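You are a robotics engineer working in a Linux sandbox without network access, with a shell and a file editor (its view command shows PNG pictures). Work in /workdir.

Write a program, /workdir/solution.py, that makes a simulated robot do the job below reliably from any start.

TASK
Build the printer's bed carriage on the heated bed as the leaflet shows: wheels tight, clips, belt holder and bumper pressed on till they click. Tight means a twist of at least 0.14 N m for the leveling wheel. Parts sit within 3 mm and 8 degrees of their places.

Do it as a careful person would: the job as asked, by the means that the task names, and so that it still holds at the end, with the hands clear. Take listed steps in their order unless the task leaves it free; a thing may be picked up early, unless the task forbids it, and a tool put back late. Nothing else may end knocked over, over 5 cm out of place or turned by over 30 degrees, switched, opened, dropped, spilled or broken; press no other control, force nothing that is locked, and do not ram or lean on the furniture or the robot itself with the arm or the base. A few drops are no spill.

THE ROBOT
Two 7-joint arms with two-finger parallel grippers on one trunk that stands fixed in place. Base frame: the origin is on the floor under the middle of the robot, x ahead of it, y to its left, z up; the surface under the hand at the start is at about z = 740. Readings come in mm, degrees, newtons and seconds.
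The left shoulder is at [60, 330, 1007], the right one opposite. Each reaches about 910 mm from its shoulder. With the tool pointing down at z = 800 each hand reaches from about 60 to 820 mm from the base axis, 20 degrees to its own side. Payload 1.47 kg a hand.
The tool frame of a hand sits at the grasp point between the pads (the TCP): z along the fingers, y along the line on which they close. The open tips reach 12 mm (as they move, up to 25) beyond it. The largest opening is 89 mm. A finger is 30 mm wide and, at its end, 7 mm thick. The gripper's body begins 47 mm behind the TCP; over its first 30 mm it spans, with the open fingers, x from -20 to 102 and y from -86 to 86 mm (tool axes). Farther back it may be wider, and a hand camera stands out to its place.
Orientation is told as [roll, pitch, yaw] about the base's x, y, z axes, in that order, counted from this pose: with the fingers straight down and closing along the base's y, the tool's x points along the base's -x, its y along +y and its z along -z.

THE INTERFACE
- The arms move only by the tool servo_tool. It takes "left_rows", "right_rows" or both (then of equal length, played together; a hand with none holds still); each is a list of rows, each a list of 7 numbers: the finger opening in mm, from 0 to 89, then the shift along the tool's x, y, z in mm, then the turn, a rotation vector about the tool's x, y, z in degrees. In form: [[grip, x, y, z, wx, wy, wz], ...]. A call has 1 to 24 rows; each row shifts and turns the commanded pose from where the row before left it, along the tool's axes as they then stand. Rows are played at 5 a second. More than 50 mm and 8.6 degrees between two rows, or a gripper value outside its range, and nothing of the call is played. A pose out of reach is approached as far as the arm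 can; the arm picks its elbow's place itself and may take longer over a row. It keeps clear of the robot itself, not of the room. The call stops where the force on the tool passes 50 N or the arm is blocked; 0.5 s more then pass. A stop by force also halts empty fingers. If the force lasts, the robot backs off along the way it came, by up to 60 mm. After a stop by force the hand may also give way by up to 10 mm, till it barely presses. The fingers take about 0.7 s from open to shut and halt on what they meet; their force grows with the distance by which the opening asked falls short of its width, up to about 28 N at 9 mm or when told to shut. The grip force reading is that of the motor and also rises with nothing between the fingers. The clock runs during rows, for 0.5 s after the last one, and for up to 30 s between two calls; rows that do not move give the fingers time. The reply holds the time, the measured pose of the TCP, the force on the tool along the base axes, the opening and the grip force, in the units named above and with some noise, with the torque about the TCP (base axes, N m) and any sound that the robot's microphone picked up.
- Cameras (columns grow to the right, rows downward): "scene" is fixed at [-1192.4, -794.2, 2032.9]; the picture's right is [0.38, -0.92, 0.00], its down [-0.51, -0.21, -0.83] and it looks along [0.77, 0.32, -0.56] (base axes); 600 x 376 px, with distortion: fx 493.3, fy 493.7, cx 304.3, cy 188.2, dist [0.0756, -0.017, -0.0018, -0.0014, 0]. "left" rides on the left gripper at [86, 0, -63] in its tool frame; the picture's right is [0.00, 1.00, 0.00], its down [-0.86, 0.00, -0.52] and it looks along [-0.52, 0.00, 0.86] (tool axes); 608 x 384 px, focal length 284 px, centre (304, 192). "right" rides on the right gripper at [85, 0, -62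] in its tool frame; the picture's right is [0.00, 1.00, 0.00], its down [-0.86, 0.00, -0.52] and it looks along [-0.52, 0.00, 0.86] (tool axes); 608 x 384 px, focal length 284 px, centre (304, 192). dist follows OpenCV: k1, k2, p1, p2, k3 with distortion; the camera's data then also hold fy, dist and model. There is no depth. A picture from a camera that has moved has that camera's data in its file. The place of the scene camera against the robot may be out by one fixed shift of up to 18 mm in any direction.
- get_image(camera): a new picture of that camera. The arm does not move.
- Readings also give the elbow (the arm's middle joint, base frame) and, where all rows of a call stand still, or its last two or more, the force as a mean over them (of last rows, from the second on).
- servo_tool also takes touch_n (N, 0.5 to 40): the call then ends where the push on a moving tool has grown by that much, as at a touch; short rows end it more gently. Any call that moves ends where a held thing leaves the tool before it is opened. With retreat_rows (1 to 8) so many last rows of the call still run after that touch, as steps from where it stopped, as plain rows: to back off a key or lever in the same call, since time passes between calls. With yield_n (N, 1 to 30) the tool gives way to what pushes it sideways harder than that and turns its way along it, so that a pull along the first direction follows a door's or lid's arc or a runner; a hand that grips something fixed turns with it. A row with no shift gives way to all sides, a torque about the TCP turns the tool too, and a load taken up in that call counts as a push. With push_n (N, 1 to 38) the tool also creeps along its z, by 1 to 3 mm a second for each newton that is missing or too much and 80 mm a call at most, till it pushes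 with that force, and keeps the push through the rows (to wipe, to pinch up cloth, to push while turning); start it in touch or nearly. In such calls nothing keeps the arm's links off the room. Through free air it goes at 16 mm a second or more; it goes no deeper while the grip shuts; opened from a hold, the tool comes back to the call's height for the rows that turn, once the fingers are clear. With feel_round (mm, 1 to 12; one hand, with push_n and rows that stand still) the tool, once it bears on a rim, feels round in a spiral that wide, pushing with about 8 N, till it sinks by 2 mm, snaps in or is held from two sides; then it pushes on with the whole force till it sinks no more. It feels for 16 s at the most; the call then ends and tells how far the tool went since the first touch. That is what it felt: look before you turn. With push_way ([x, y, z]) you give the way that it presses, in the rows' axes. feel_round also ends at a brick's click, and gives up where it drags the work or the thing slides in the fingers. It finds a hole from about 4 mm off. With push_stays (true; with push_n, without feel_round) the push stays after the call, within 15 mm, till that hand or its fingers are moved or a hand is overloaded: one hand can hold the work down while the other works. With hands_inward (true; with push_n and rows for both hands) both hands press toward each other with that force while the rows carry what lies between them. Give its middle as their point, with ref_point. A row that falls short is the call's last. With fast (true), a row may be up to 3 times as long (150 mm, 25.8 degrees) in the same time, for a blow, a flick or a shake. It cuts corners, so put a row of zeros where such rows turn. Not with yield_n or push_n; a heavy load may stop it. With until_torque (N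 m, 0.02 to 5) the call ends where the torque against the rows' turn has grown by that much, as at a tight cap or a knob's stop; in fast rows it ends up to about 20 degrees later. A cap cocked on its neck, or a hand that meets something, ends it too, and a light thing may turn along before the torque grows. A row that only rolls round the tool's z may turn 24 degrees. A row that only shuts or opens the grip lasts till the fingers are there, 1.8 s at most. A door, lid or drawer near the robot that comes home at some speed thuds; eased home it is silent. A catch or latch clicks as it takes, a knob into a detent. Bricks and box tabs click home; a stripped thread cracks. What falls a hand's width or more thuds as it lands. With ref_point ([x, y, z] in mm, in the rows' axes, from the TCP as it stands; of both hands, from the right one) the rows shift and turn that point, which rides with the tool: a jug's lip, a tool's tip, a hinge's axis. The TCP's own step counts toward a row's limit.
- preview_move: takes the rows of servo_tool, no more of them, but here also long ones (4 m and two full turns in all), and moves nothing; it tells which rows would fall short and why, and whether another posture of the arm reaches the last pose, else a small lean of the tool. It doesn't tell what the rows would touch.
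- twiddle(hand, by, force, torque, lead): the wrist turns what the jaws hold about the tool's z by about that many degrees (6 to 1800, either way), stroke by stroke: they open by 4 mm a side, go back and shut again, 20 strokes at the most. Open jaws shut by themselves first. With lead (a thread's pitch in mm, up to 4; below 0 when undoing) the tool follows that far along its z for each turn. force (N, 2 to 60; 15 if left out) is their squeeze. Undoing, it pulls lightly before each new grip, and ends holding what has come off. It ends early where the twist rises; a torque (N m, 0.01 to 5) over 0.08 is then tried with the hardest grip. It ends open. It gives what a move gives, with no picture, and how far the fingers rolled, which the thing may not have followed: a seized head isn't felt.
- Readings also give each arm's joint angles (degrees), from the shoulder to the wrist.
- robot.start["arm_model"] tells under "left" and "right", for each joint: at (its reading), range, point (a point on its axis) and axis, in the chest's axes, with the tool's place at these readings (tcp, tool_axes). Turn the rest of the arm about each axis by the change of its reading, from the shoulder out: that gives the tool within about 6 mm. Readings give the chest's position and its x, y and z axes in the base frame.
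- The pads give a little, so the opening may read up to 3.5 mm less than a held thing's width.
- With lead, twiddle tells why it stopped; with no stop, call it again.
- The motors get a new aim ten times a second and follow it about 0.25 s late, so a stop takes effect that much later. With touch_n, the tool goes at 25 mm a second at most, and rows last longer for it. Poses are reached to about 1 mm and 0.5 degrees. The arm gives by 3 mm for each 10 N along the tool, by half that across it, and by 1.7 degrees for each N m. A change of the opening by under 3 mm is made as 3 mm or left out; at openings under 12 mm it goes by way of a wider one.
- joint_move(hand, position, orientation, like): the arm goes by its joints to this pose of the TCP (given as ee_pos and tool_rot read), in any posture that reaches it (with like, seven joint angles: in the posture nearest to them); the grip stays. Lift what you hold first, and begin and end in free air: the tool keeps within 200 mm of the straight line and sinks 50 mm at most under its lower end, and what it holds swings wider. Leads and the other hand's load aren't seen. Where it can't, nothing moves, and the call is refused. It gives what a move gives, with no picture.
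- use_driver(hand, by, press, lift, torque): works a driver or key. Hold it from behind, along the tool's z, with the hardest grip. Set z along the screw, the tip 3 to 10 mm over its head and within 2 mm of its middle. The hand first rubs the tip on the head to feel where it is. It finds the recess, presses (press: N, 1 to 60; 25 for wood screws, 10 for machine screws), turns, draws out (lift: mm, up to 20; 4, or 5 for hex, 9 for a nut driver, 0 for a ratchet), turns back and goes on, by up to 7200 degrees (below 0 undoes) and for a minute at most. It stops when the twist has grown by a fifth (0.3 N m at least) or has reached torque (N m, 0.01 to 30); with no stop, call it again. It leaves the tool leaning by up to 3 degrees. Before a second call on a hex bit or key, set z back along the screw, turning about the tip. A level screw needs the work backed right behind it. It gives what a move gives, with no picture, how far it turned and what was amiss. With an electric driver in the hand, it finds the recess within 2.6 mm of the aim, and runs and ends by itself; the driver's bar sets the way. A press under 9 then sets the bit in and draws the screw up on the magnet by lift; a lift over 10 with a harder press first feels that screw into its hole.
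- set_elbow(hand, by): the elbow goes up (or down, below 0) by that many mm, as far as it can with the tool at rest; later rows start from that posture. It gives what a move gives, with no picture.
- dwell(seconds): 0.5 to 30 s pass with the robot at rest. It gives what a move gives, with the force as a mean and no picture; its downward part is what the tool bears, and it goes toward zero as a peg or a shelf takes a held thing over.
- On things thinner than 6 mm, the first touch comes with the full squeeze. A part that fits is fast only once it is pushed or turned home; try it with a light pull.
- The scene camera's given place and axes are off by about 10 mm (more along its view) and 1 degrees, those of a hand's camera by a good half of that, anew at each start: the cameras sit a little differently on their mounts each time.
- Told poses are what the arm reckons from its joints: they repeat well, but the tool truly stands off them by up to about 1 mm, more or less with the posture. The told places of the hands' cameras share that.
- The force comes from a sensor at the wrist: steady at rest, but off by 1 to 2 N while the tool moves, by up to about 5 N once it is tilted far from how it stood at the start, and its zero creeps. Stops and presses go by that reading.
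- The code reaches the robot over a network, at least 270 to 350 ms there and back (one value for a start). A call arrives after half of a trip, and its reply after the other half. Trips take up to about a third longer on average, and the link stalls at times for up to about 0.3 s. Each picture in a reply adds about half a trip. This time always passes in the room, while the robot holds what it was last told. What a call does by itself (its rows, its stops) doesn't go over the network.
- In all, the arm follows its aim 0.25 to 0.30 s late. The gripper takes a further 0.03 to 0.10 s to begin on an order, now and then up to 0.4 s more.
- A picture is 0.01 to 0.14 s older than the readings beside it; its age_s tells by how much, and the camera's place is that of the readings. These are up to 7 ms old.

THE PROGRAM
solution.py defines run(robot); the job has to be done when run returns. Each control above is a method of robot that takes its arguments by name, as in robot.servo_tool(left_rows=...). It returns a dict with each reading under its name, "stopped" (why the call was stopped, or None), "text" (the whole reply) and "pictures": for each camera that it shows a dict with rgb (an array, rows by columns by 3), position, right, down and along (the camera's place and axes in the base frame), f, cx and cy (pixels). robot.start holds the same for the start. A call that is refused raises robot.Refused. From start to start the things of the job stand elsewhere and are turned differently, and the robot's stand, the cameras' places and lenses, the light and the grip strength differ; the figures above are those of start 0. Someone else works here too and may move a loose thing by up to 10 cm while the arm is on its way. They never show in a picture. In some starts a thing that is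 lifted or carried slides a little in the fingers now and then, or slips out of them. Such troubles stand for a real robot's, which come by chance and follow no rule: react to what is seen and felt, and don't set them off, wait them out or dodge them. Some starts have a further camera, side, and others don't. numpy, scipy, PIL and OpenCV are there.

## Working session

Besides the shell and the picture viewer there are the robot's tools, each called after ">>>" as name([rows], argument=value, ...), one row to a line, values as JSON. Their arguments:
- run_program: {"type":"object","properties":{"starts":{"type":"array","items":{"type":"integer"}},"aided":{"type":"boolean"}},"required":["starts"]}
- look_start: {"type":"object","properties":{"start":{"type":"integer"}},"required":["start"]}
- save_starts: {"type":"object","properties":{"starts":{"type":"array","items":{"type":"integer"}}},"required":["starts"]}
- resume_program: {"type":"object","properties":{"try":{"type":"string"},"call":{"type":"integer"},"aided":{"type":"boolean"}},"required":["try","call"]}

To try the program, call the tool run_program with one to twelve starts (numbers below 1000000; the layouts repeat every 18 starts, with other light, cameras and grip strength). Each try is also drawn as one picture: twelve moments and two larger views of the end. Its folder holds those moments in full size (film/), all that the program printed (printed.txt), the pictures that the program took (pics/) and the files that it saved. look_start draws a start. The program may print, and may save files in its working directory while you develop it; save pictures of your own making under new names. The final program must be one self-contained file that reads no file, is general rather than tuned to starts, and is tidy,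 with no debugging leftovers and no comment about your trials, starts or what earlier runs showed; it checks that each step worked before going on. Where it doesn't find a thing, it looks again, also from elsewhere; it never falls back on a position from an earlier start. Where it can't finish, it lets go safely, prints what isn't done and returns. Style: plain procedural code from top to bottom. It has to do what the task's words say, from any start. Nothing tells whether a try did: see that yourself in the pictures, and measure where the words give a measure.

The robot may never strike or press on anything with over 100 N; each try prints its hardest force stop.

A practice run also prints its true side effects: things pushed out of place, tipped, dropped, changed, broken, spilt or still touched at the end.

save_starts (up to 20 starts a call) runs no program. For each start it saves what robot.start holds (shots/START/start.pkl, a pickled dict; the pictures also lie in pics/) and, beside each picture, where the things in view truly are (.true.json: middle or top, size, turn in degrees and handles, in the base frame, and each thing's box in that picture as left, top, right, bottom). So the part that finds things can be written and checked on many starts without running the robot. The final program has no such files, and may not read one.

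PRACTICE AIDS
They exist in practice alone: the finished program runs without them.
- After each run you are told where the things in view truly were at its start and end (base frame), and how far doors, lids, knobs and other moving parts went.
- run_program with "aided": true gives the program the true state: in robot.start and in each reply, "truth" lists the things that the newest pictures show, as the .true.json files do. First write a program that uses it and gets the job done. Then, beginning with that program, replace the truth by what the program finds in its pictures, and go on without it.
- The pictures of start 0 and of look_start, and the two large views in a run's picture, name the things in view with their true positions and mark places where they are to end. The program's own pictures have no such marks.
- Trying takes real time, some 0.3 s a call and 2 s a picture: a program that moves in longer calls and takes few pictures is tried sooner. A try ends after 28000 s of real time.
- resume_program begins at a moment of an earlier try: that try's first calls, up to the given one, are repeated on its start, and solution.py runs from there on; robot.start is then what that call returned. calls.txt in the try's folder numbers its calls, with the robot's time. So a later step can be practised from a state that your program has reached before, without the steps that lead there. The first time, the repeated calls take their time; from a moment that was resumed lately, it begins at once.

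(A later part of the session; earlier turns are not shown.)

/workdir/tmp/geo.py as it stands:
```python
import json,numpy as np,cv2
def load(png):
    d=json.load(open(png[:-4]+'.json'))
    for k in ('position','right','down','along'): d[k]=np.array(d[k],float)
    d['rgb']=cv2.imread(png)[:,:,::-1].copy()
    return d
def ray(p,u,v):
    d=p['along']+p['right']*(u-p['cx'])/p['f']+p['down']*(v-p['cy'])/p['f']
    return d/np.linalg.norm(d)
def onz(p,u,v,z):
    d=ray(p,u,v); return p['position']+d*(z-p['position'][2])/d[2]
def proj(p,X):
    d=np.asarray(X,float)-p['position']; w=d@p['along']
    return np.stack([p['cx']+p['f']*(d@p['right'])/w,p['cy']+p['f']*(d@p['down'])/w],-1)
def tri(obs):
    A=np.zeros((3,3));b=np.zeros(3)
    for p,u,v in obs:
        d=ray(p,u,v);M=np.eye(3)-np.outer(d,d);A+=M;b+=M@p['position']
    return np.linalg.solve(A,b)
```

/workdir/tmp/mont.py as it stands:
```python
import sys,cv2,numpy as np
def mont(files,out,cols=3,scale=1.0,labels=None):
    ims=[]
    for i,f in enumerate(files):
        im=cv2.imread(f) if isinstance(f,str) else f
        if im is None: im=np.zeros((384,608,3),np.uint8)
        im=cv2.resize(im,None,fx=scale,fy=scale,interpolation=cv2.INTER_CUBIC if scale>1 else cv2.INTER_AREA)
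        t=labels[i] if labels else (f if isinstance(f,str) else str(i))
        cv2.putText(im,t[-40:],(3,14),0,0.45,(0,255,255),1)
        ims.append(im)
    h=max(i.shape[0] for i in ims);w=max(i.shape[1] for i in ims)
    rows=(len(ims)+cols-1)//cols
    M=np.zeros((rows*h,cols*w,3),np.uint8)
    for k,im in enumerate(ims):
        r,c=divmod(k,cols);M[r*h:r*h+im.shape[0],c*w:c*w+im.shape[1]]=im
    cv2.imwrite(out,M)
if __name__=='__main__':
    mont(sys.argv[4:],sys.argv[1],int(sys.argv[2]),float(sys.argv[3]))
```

>>> run_program(starts=[0], aided=true)

```text
start 0: the program ran to its end; ended at 97 s after 71 calls; force stops 0; side effects: none; picture: runs/004_start0/film.png
truly, at the start (base frame, mm): terminal cover middle [263.0, -34.0, 748.0], turned -152.0 degrees; short spacer middle [501.0, -194.0, 747.0], turned -107.0 degrees; tall spacer middle [427.0, -281.0, 749.0], turned -71.0 degrees; tall spacer middle [644.0, -305.0, 749.0], turned 82.0 degrees; carriage plate middle [410.0, 240.0, 770.0], turned -92.0 degrees; linear bearing middle [285.0, -374.0, 747.0], turned 37.0 degrees; linear bearing middle [584.0, -239.0, 747.0], turned -135.0 degrees; leveling wheel middle [539.0, -310.0, 747.0], turned 106.0 degrees; leveling wheel middle [392.0, -393.0, 747.0], turned 126.0 degrees; leveling wheel middle [527.0, -381.0, 747.0], turned 21.0 degrees; leveling wheel middle [405.0, -501.0, 747.0], turned -169.0 degrees; bearing clip middle [270.0, 158.0, 748.0], turned -13.0 degrees; bearing clip middle [279.0, -108.0, 748.0], turned 129.0 degrees; bearing clip middle [519.0, -257.0, 748.0], turned -179.0 degrees; end bumper middle [264.0, 46.0, 749.0], turned 84.0 degrees; heated bed middle [442.0, 0.0, 761.0], turned -90.0 degrees
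truly, at the end (base frame, mm): terminal cover middle [263.0, -34.0, 748.0], turned -152.0 degrees; short spacer middle [501.0, -194.0, 747.0], turned -107.0 degrees; tall spacer middle [427.0, -281.0, 749.0], turned -71.0 degrees; tall spacer middle [644.0, -305.0, 749.0], turned 82.0 degrees; tall spacer middle [308.0, -241.0, 749.0], turned -38.0 degrees; carriage plate middle [410.0, 240.0, 770.0], turned -92.0 degrees; linear bearing middle [285.0, -374.0, 747.0], turned 37.0 degrees; linear bearing middle [275.0, -180.0, 747.0], turned -79.0 degrees; linear bearing middle [584.0, -239.0, 747.0], turned -135.0 degrees; leveling wheel middle [539.0, -310.0, 747.0], turned 106.0 degrees; leveling wheel middle [392.0, -393.0, 747.0], turned 126.0 degrees; leveling wheel middle [527.0, -381.0, 747.0], turned 21.0 degrees; leveling wheel middle [405.0, -501.0, 747.0], turned -169.0 degrees; bearing clip middle [279.0, -108.0, 748.0], turned 129.0 degrees; bearing clip middle [519.0, -257.0, 748.0], turned -179.0 degrees; end bumper middle [264.0, 46.0, 749.0], turned 84.0 degrees
] F [-0.1, -0.2, 0.2] w 88.7 0.0 stop None t 45.0 []
left to [386.6  87.  791.7] at [384.9  85.7 792.5] [-0.3, 15.2, 0.0] F [-0.2, 0.1, 0.1] w 88.7 0.0 stop None t 48.0 []
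left to [450.5 240.  931.7] at [449.1 239.3 931.4] [-0.4, 31.0, -0.2] F [-0.2, 0.6, 0.0] w 88.7 0.0 stop None t 50.5 []
left to [450.8 240.  841.7] at [449.6 238.9 842. ] [-0.1, 31.1, 0.0] F [-0.2, -0.2, 0.0] w 88.7 0.0 stop None t 53.1 []
left to [423.5 240.  826.8] at [422.4 239.5 827.8] [-0.2, 0.2, 0.0] F [-0.2, 0.2, -0.1] w 88.7 0.1 stop None t 55.5 []
left to [353.5 240.  826.8] at [352.1 239.7 827.1] [-0.2, -0.1, 0.0] F [-0.2, 0.3, 0.1] w 88.7 0.0 stop None t 57.3 []
left to [387.7 240.  840.5] at [386.6 239.8 840.4] [-0.2, -19.8, 0.1] F [-0.4, 0.4, 0.0] w 88.7 0.1 stop None t 59.4 []
left to [411.5 231.8 835.3] at [405.7 232.7 837.2] [2.0, -3.2, -66.2] F [-0.2, 0.5, 0.0] w 88.7 0.1 stop None t 63.8 []
left to [400. 200. 900.] at [400.3 200.  900.1] [-0.1, 0.2, 0.1] F [-0.4, -0.1, -0.1] w 88.7 0.0 stop None t 67.1 []
left to [300.6 158.  789.7] at [299.9 158.  789.5] [0.3, 15.2, -0.1] F [0.3, 0.2, 0.0] w 88.7 0.1 stop None t 68.8 []
left to [294.6  46.  790.7] at [293.5  45.4 791. ] [0.3, 15.2, -0.1] F [-0.2, -0.1, -0.1] w 88.7 0.0 stop None t 71.1 []
left to [293.6 -34.  789.7] at [293.4 -34.1 789.9] [0.4, 15.2, 0.0] F [-0.1, -0.2, 0.3] w 88.7 0.1 stop None t 73.0 []
left to [ 400.  300. 1000.] at [400.5 298.4 999.4] [0.2, 0.0, -0.1] F [0.0, 0.2, -0.2] w 88.7 0.0 stop None t 77.2 []
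right to [ 550.9 -257.   784.9] at [ 550.8 -257.1  784.1] [-0.2, 15.1, -0.1] F [0.0, -0.1, 0.1] w 88.7 0.0 stop None t 79.7 []
right to [ 615.9 -239.   783.9] at [ 616.1 -238.7  783.4] [-0.1, 15.0, 0.0] F [0.2, -0.2, 0.2] w 88.7 0.1 stop None t 81.7 []
right to [ 570.9 -310.   783.9] at [ 570.8 -310.2  783.4] [-0.1, 14.9, -0.1] F [-0.5, -0.2, 0.1] w 88.7 0.0 stop None t 83.6 []
right to [ 458.9 -281.   785.9] at [ 458.6 -280.8  785.7] [-0.1, 14.8, -0.1] F [-0.1, -0.2, 0.2] w 88.7 0.1 stop None t 85.8 []
right to [ 532.9 -194.   783.9] at [ 533.8 -193.3  783.6] [-0.2, 15.1, -0.1] F [-0.3, -0.1, -0.3] w 88.7 0.0 stop None t 87.9 []
right to [ 391.9 -270.   778.9] at [ 393.5 -269.4  778.7] [-0.1, 14.9, 0.0] F [0.0, -0.3, -0.2] w 88.7 0.0 stop None t 90.9 []
right to [ 361.1 -270.   947.7] at [ 362.  -268.9  947.9] [-0.1, 19.8, -0.1] F [-0.2, -0.1, -0.1] w 88.7 0.0 stop None t 93.2 []
right to [ 400. -500. 1000.] at [ 401.9 -500.5  999.9] [0.2, 0.3, -0.1] F [-0.3, 0.4, -0.4] w 88.7 0.0 stop None t 95.9 []
```

```bash
cd /workdir; python3 - <<'E'
import cv2,glob,sys
sys.path.insert(0,'tmp')
from mont import mont
fs=sorted(glob.glob('runs/004_start0/pics/*.png'))[3:]
for i,f in enumerate(fs): print(i,f[-13:],end='; ')
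L=lambda f:cv2.imread(f)[::-1,::-1].copy()
mont([L(f) for f in fs[:12]],'tmp/a.png',4,0.8,fs)
mont([L(f) for f in fs[12:22]],'tmp/b.png',3,1,fs[12:22])
mont([L(f) for f in fs[22:32]],'tmp/c.png',3,1,fs[22:32])
E
```

```text
0 /005_left.png; 1 /007_left.png; 2 /009_left.png; 3 /012_left.png; 4 /014_left.png; 5 /017_left.png; 6 /019_left.png; 7 /022_left.png; 8 /024_left.png; 9 /027_left.png; 10 /029_left.png; 11 /031_left.png; 12 /035_left.png; 13 /037_left.png; 14 /040_left.png; 15 /043_left.png; 16 /045_left.png; 17 /048_left.png; 18 /050_left.png; 19 /052_left.png; 20 /055_left.png; 21 /057_left.png; 22 /061_left.png; 23 /063_left.png; 24 /066_left.png; 25 070_right.png; 26 072_right.png; 27 074_right.png; 28 077_right.png; 29 079_right.png; 30 082_right.png; 31 084_right.png; 32 086_scene.png; 
```

View /workdir/tmp/a.png

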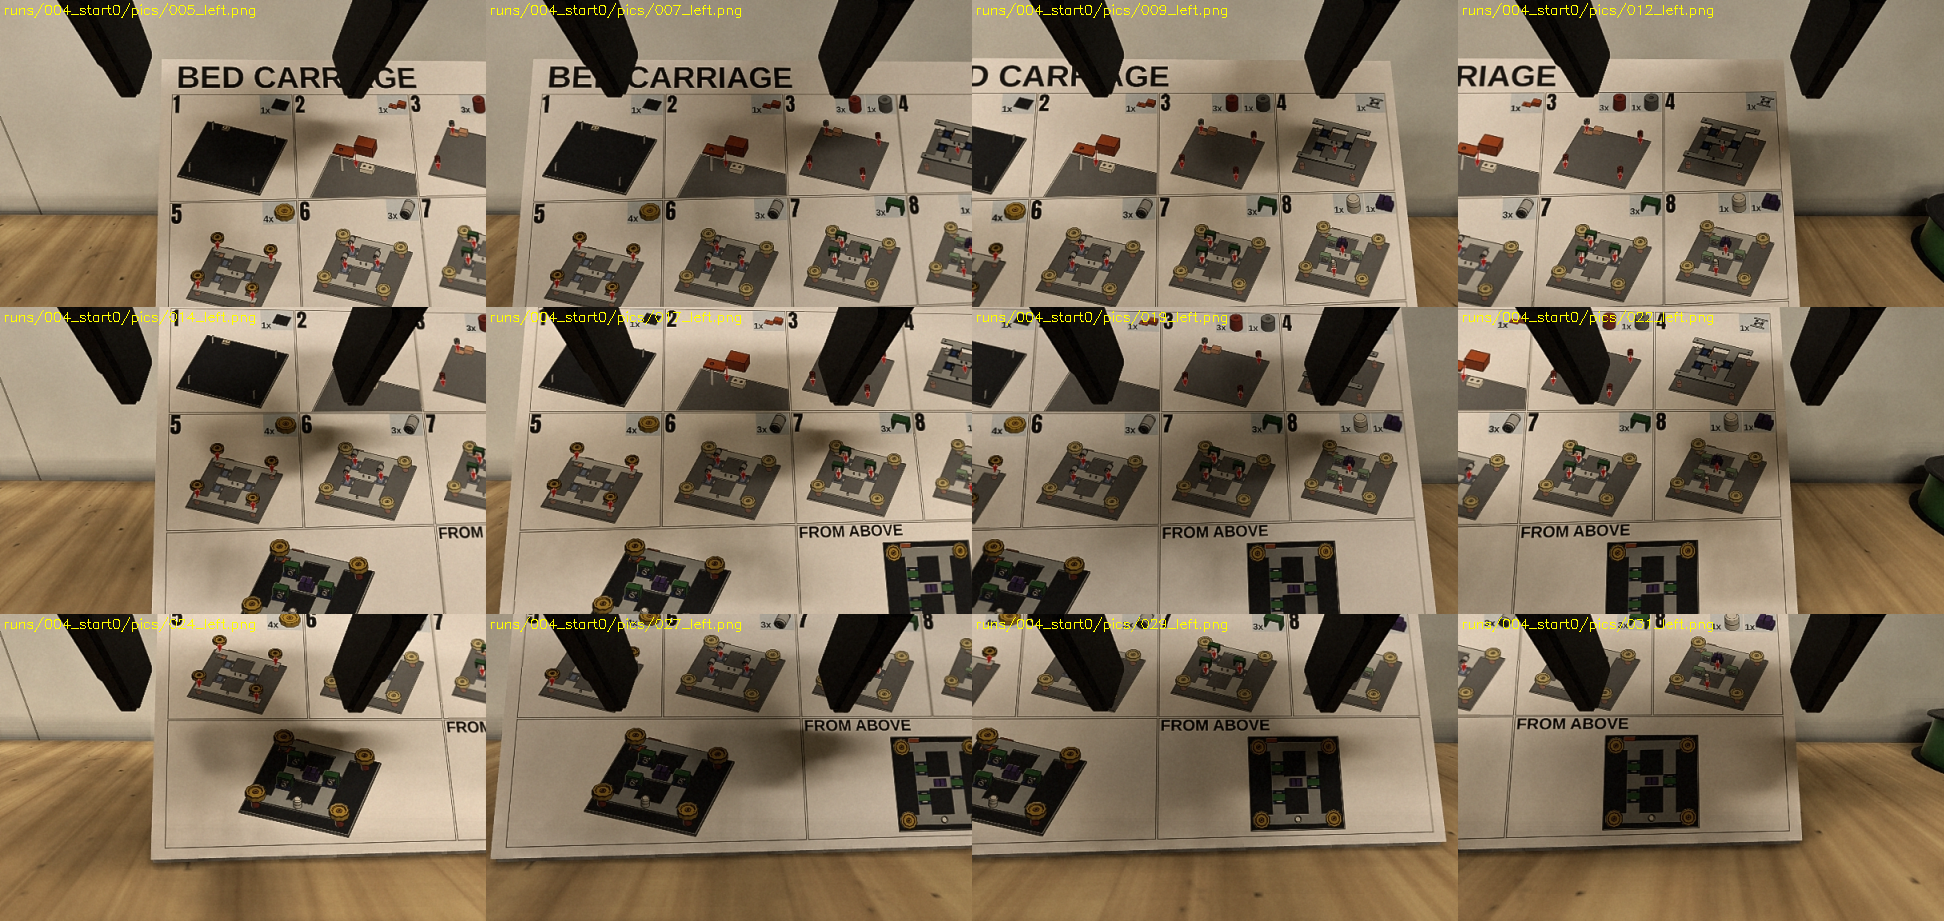

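View /workdir/tmp/b.png

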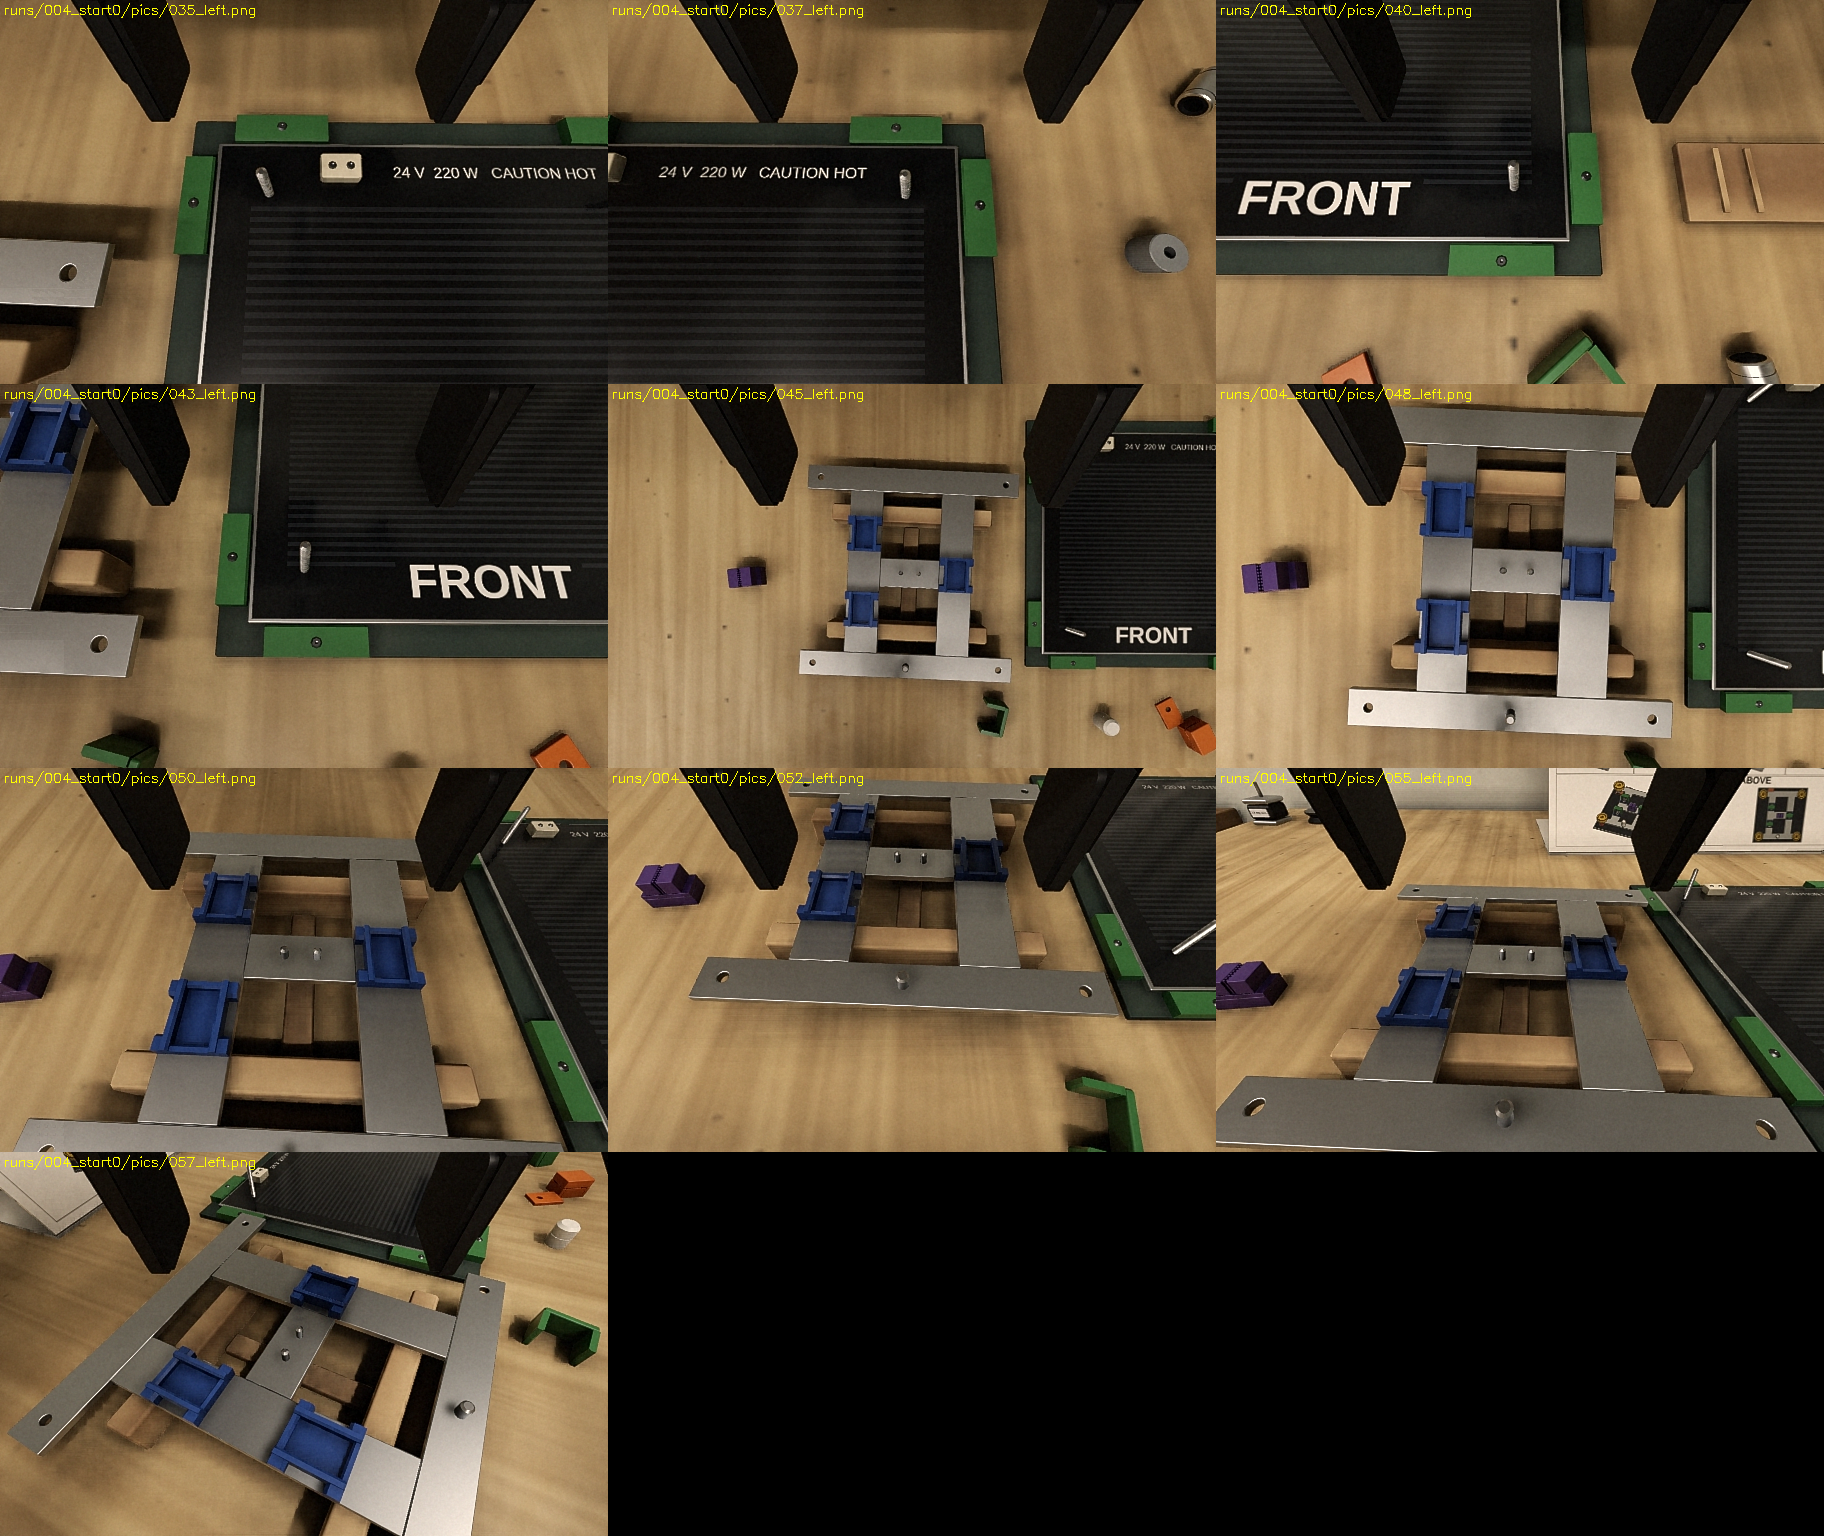

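View /workdir/tmp/c.png

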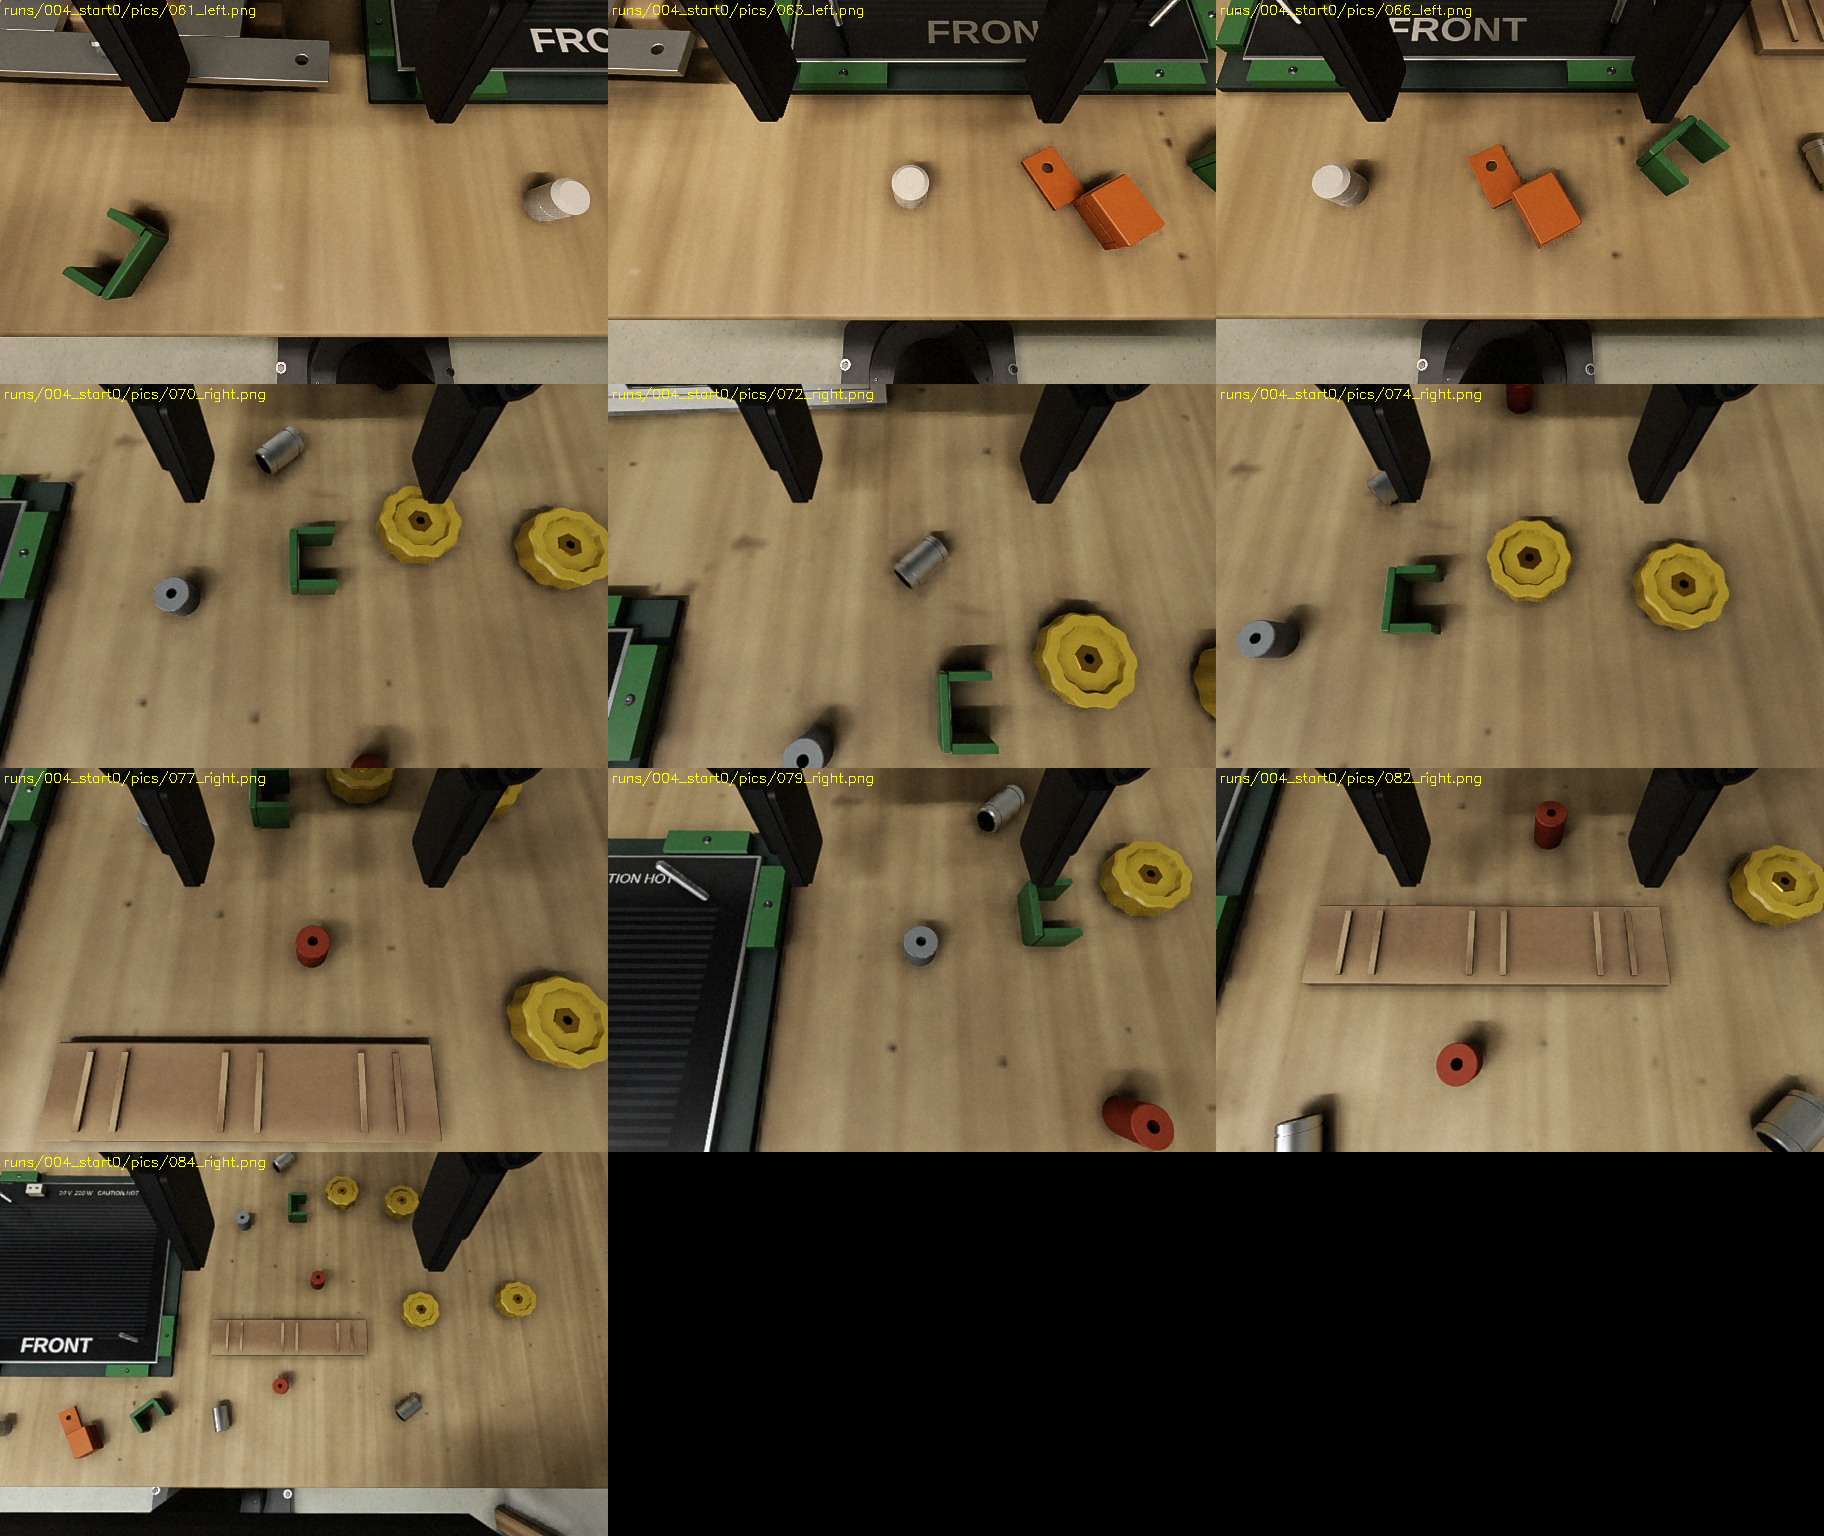

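```bash
cd /workdir; python3 - <<'E'
import pickle,numpy as np,json
for s in range(18):
    d=pickle.load(open(f'shots/{s}/start.pkl','rb'))
    am=d['arm_model']
    t=json.load(open(f'shots/{s}/pics/000_scene.true.json'))['things']
    pl=[x for x in t if x['name']=='carriage plate'][0]
    far=max(min(np.hypot(x['centre'][0]-60,x['centre'][1]-330),np.hypot(x['centre'][0]-60,x['centre'][1]+330)) for x in t)
    print(s,d['chest position'],am['left']['point'][0],am['right']['point'][0],d['left_ee_pos'],d['right_ee_pos'],d['left_joint angles'],d['right_joint angles'],list(d['pictures'])[3:],d['pictures']['scene']['position'],pl['foot_top_z'],round(far), d['pictures']['left']['f'],d['pictures']['right']['f'])
E
```

```text
0 [-0.2, -0.1, 1006.9] [60.0, 330.0, 0.0] [60.0, -330.0, 0.0] [462.0, 24.7, 1061.7] [561.0, -349.1, 989.1] [24.7, 5.1, 13.2, 95.5, -1.1, 79.5, -142.0] [105.3, -38.9, -87.9, 104.6, -39.6, 79.9, -153.7] [] [-1192.4  -794.2  2032.9] [764.0, 776.0] 585 284.2 284.2
1 [0.0, -0.0, 1007.0] [60.0, 330.0, 0.0] [60.0, -330.0, 0.0] [462.3, -11.3, 1083.6] [464.2, -442.3, 977.4] [29.0, 10.4, 12.9, 85.3, -2.3, 84.6, -138.2] [-71.8, -16.6, 51.8, 125.5, 14.1, 65.5, 152.8] [] [ -11.5  -11.8 1468.8] [764.0, 776.0] 654 284.2 284.2
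2 [-0.1, 0.2, 1007.0] [60.0, 330.0, 0.0] [60.0, -330.0, 0.0] [454.5, 87.8, 1025.6] [407.9, -217.8, 1087.5] [28.7, -3.1, 2.8, 110.7, 0.2, 72.3, -148.6] [79.9, -35.0, -44.6, 117.4, -23.7, 89.1, -138.7] ['side'] [  -5.4  -11.4 1475.5] [764.0, 776.0] 747 284.2 284.2
3 [0.1, 0.0, 1006.9] [60.0, 330.0, 0.0] [60.0, -330.0, 0.0] [374.5, 271.7, 1087.8] [449.2, -112.9, 978.4] [52.1, -36.7, -28.8, 124.7, -16.7, 88.4, -151.1] [28.0, -4.9, 1.2, 120.6, 0.1, 64.3, -150.8] ['side'] [  -7.5    9.1 1472.7] [764.0, 776.0] 755 284.2 284.2
4 [-0.0, -0.1, 1007.1] [60.0, 330.0, 0.0] [60.0, -330.0, 0.0] [536.7, 300.1, 994.9] [380.9, -88.8, 1082.9] [100.9, -25.7, -85.5, 110.6, -26.9, 73.3, -155.9] [45.1, -14.9, -6.9, 113.3, -1.9, 81.7, -141.5] [] [-1095.5  -624.4  2054.3] [764.0, 776.0] 617 284.2 284.2
5 [-0.0, 0.0, 1006.9] [60.0, 330.0, 0.0] [60.0, -330.0, 0.0] [429.8, 171.5, 1003.5] [432.2, -166.1, 1076.7] [38.9, -14.7, -14.3, 125.7, -3.8, 68.5, -153.5] [84.6, -24.0, -49.2, 113.0, -18.1, 83.5, -139.9] ['side'] [-1.7300e+01  1.0000e+00  1.4623e+03] [764.0, 776.0] 639 284.2 284.2
6 [0.0, 0.1, 1007.0] [60.0, 330.0, 0.0] [60.0, -330.0, 0.0] [394.7, 241.8, 1048.5] [385.2, -70.3, 1057.5] [75.7, -40.8, -44.1, 126.9, -27.1, 85.5, -138.3] [37.5, -12.2, 1.1, 115.0, 0.2, 77.2, -141.5] ['side'] [  -9.    14.7 1471.8] [764.0, 776.0] 697 284.2 284.2
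7 [0.1, -0.1, 1007.0] [60.0, 330.0, 0.0] [60.0, -330.0, 0.0] [437.3, 150.7, 1010.7] [410.4, -212.9, 1068.6] [39.8, -11.7, -13.2, 121.8, -2.8, 69.7, -152.2] [78.9, -33.8, -45.1, 120.2, -23.4, 85.5, -139.2] ['side'] [ -18.1    6.4 1461.8] [764.0, 776.0] 607 284.2 284.2
8 [0.0, 0.0, 1007.1] [60.0, 330.0, 0.0] [60.0, -330.0, 0.0] [456.1, 77.4, 1005.9] [466.9, -318.0, 1017.1] [27.4, -1.3, 5.0, 111.9, 0.1, 69.3, -147.6] [69.9, -28.4, -56.9, 121.8, -24.2, 75.9, -157.4] ['side'] [  -7.5  -13.3 1473.4] [764.0, 776.0] 737 284.2 284.2
9 [0.1, 0.0, 1007.0] [60.0, 330.0, 0.0] [60.0, -330.0, 0.0] [430.5, 340.0, 1026.8] [531.2, -34.6, 986.8] [62.0, -36.5, -49.5, 126.5, -27.3, 80.3, -156.3] [10.2, 17.4, 25.7, 93.4, -8.0, 70.8, -142.5] [] [  -7.3   13.5 1473.6] [764.0, 776.0] 823 284.2 284.2
10 [0.1, 0.2, 1007.1] [60.0, 330.0, 0.0] [60.0, -330.0, 0.0] [411.2, 212.2, 1029.2] [462.8, -169.7, 1003.9] [37.9, -22.0, -16.4, 127.5, -6.3, 73.8, -155.7] [101.3, -27.7, -67.9, 118.4, -26.6, 74.4, -136.4] [] [-1.3200e+01 -5.0000e-01  1.4662e+03] [764.0, 776.0] 634 284.2 284.2
11 [-0.1, 0.1, 1007.1] [60.0, 330.0, 0.0] [60.0, -330.0, 0.0] [433.9, 161.6, 1022.5] [443.2, -252.5, 1024.3] [39.6, -13.7, -13.8, 121.7, -3.4, 71.5, -152.8] [95.2, -49.0, -59.8, 121.6, -40.8, 88.9, -132.1] [] [  -7.1   -5.4 1472.8] [764.0, 776.0] 759 284.2 284.2
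12 [-0.0, 0.2, 1007.1] [60.0, 330.0, 0.0] [60.0, -330.0, 0.0] [447.9, 201.3, 989.0] [421.6, -192.9, 1007.8] [34.6, -12.9, -15.0, 126.4, -3.6, 66.1, -158.6] [80.7, -29.5, -50.0, 127.0, -23.3, 74.2, -138.7] ['side'] [ -14.     8.  1465.8] [764.0, 776.0] 637 284.2 284.2
13 [-0.2, -0.1, 1007.1] [60.0, 330.0, 0.0] [60.0, -330.0, 0.0] [438.7, 147.4, 996.5] [388.0, -252.2, 1086.4] [39.7, -10.7, -13.1, 123.2, -2.6, 67.3, -152.1] [75.2, -41.6, -41.3, 121.6, -26.1, 91.9, -139.1] [] [  -9.9  -10.9 1470.3] [764.0, 776.0] 705 284.2 284.2
14 [0.2, -0.2, 1006.9] [60.0, 330.0, 0.0] [60.0, -330.0, 0.0] [483.1, 92.8, 1086.5] [387.0, -252.9, 1060.9] [24.6, 1.4, 4.8, 95.6, -0.1, 83.0, -150.7] [73.8, -42.3, -42.1, 126.2, -26.9, 88.2, -139.1] ['side'] [-1.40e+00 -5.80e+00  1.48e+03] [764.0, 776.0] 803 284.2 284.2
15 [-0.0, -0.1, 1007.0] [60.0, 330.0, 0.0] [60.0, -330.0, 0.0] [386.8, 63.1, 1062.3] [366.5, -282.6, 1087.5] [37.2, -11.3, 1.9, 113.4, 0.4, 77.7, -141.1] [57.8, -41.4, -32.3, 125.7, -20.7, 90.9, -147.9] ['side'] [  -8.5    4.7 1471.3] [764.0, 776.0] 724 284.2 284.2
16 [-0.2, -0.1, 1007.0] [60.0, 330.0, 0.0] [60.0, -330.0, 0.0] [440.5, 143.7, 1029.7] [525.4, -301.7, 1005.5] [72.1, -14.7, -41.3, 117.9, -10.0, 73.5, -145.4] [-81.6, 31.6, 100.5, 110.9, -31.9, 77.7, -151.8] [] [  -9.9   -6.9 1469.9] [764.0, 776.0] 725 284.2 284.2
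17 [0.1, -0.0, 1006.9] [60.0, 330.0, 0.0] [60.0, -330.0, 0.0] [389.3, 45.2, 1087.5] [366.6, -388.4, 1086.0] [40.3, -8.4, 0.5, 106.3, 0.1, 82.0, -139.2] [-59.1, -40.8, 32.2, 125.7, 20.4, 90.4, 146.5] ['side'] [  -7.7  -17.3 1473.9] [764.0, 776.0] 770 284.2 284.2
```

View /workdir/runs/004_start0/film.png

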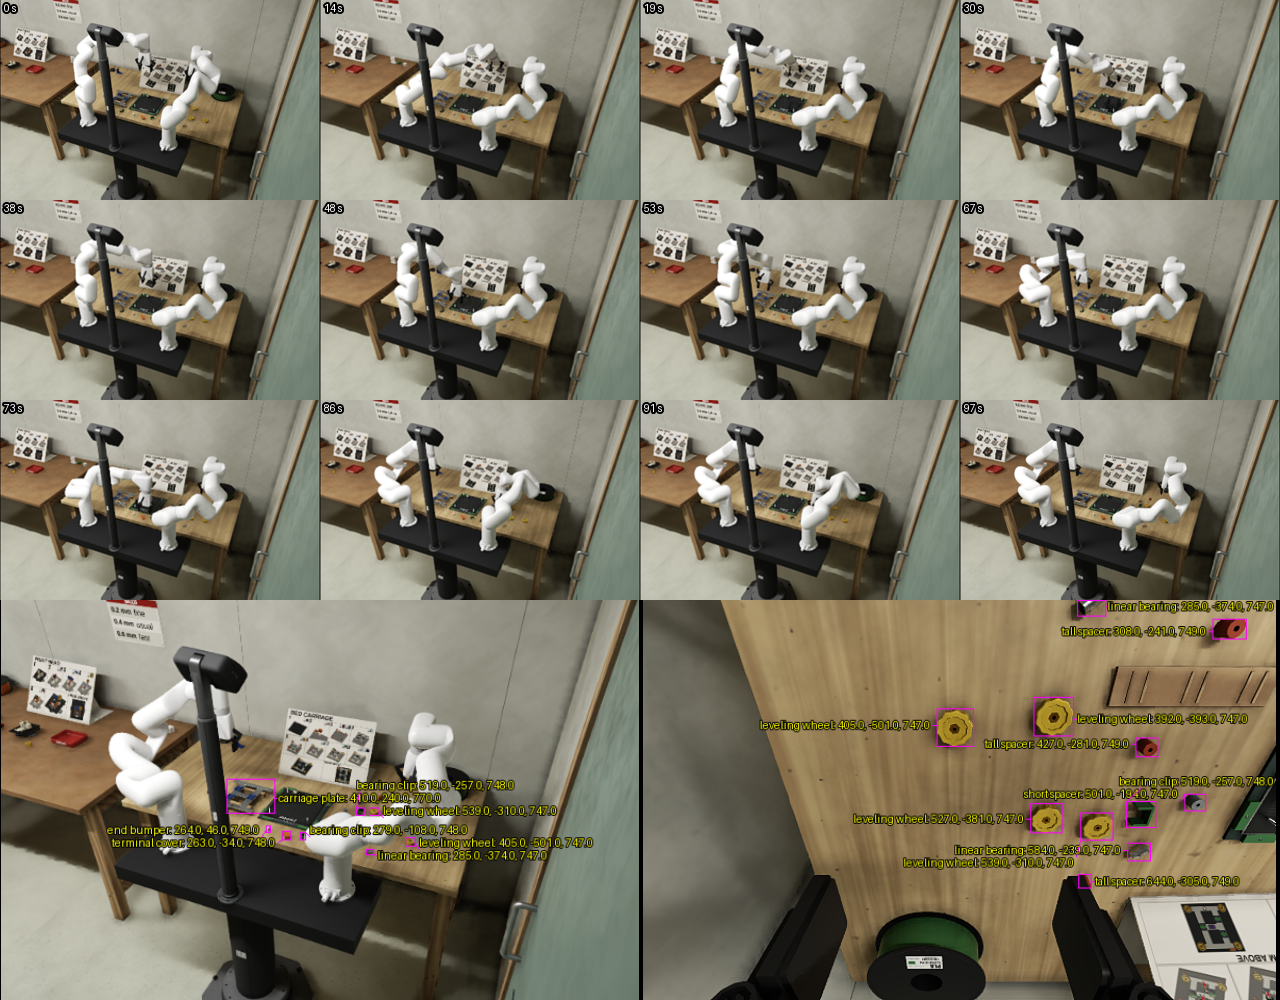

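```bash
cd /workdir; cat >> tmp/geo.py <<'E'
def ortho(p,x0,x1,y0,y1,z,s,interp=cv2.INTER_CUBIC):
    xs=np.arange(x1,x0,-1/s);ys=np.arange(y1,y0,-1/s)
    X=np.stack(list(np.meshgrid(xs,ys,indexing='ij'))+[np.full((len(xs),len(ys)),float(z))],-1)
    d=X-p['position'];w=d@p['along'];a=d@p['right']/w;b=d@p['down']/w
    if 'dist' in p:
        k1,k2,p1,p2,k3=p['dist'];r2=a*a+b*b;k=1+k1*r2+k2*r2*r2
        a,b=a*k+2*p1*a*b+p2*(r2+2*a*a),b*k+p1*(r2+2*b*b)+2*p2*a*b
        w=np.where(r2>3,-1,w)
    u=p['cx']+p['f']*a;v=p['cy']+p.get('fy',p['f'])*b
    u[w<=0]=-99
    return cv2.remap(p['rgb'],u.astype('f'),v.astype('f'),interp)
E
cd tmp; python3 - <<'E'
from geo import *
from mont import mont
ims=[]
for s in range(18):
    p=load(f'../shots/{s}/pics/000_scene.png')
    o=ortho(p,150,1150,-750,750,745,0.32)[:,:,::-1].copy()
    for y in (330,-330): cv2.circle(o,(int((750-y)*.32),int((1150-60)*.32)),int(720*.32),(0,0,255),1)
    ims.append(o)
mont(ims,'a.png',4,1)
E
```

```text
(no output)
```

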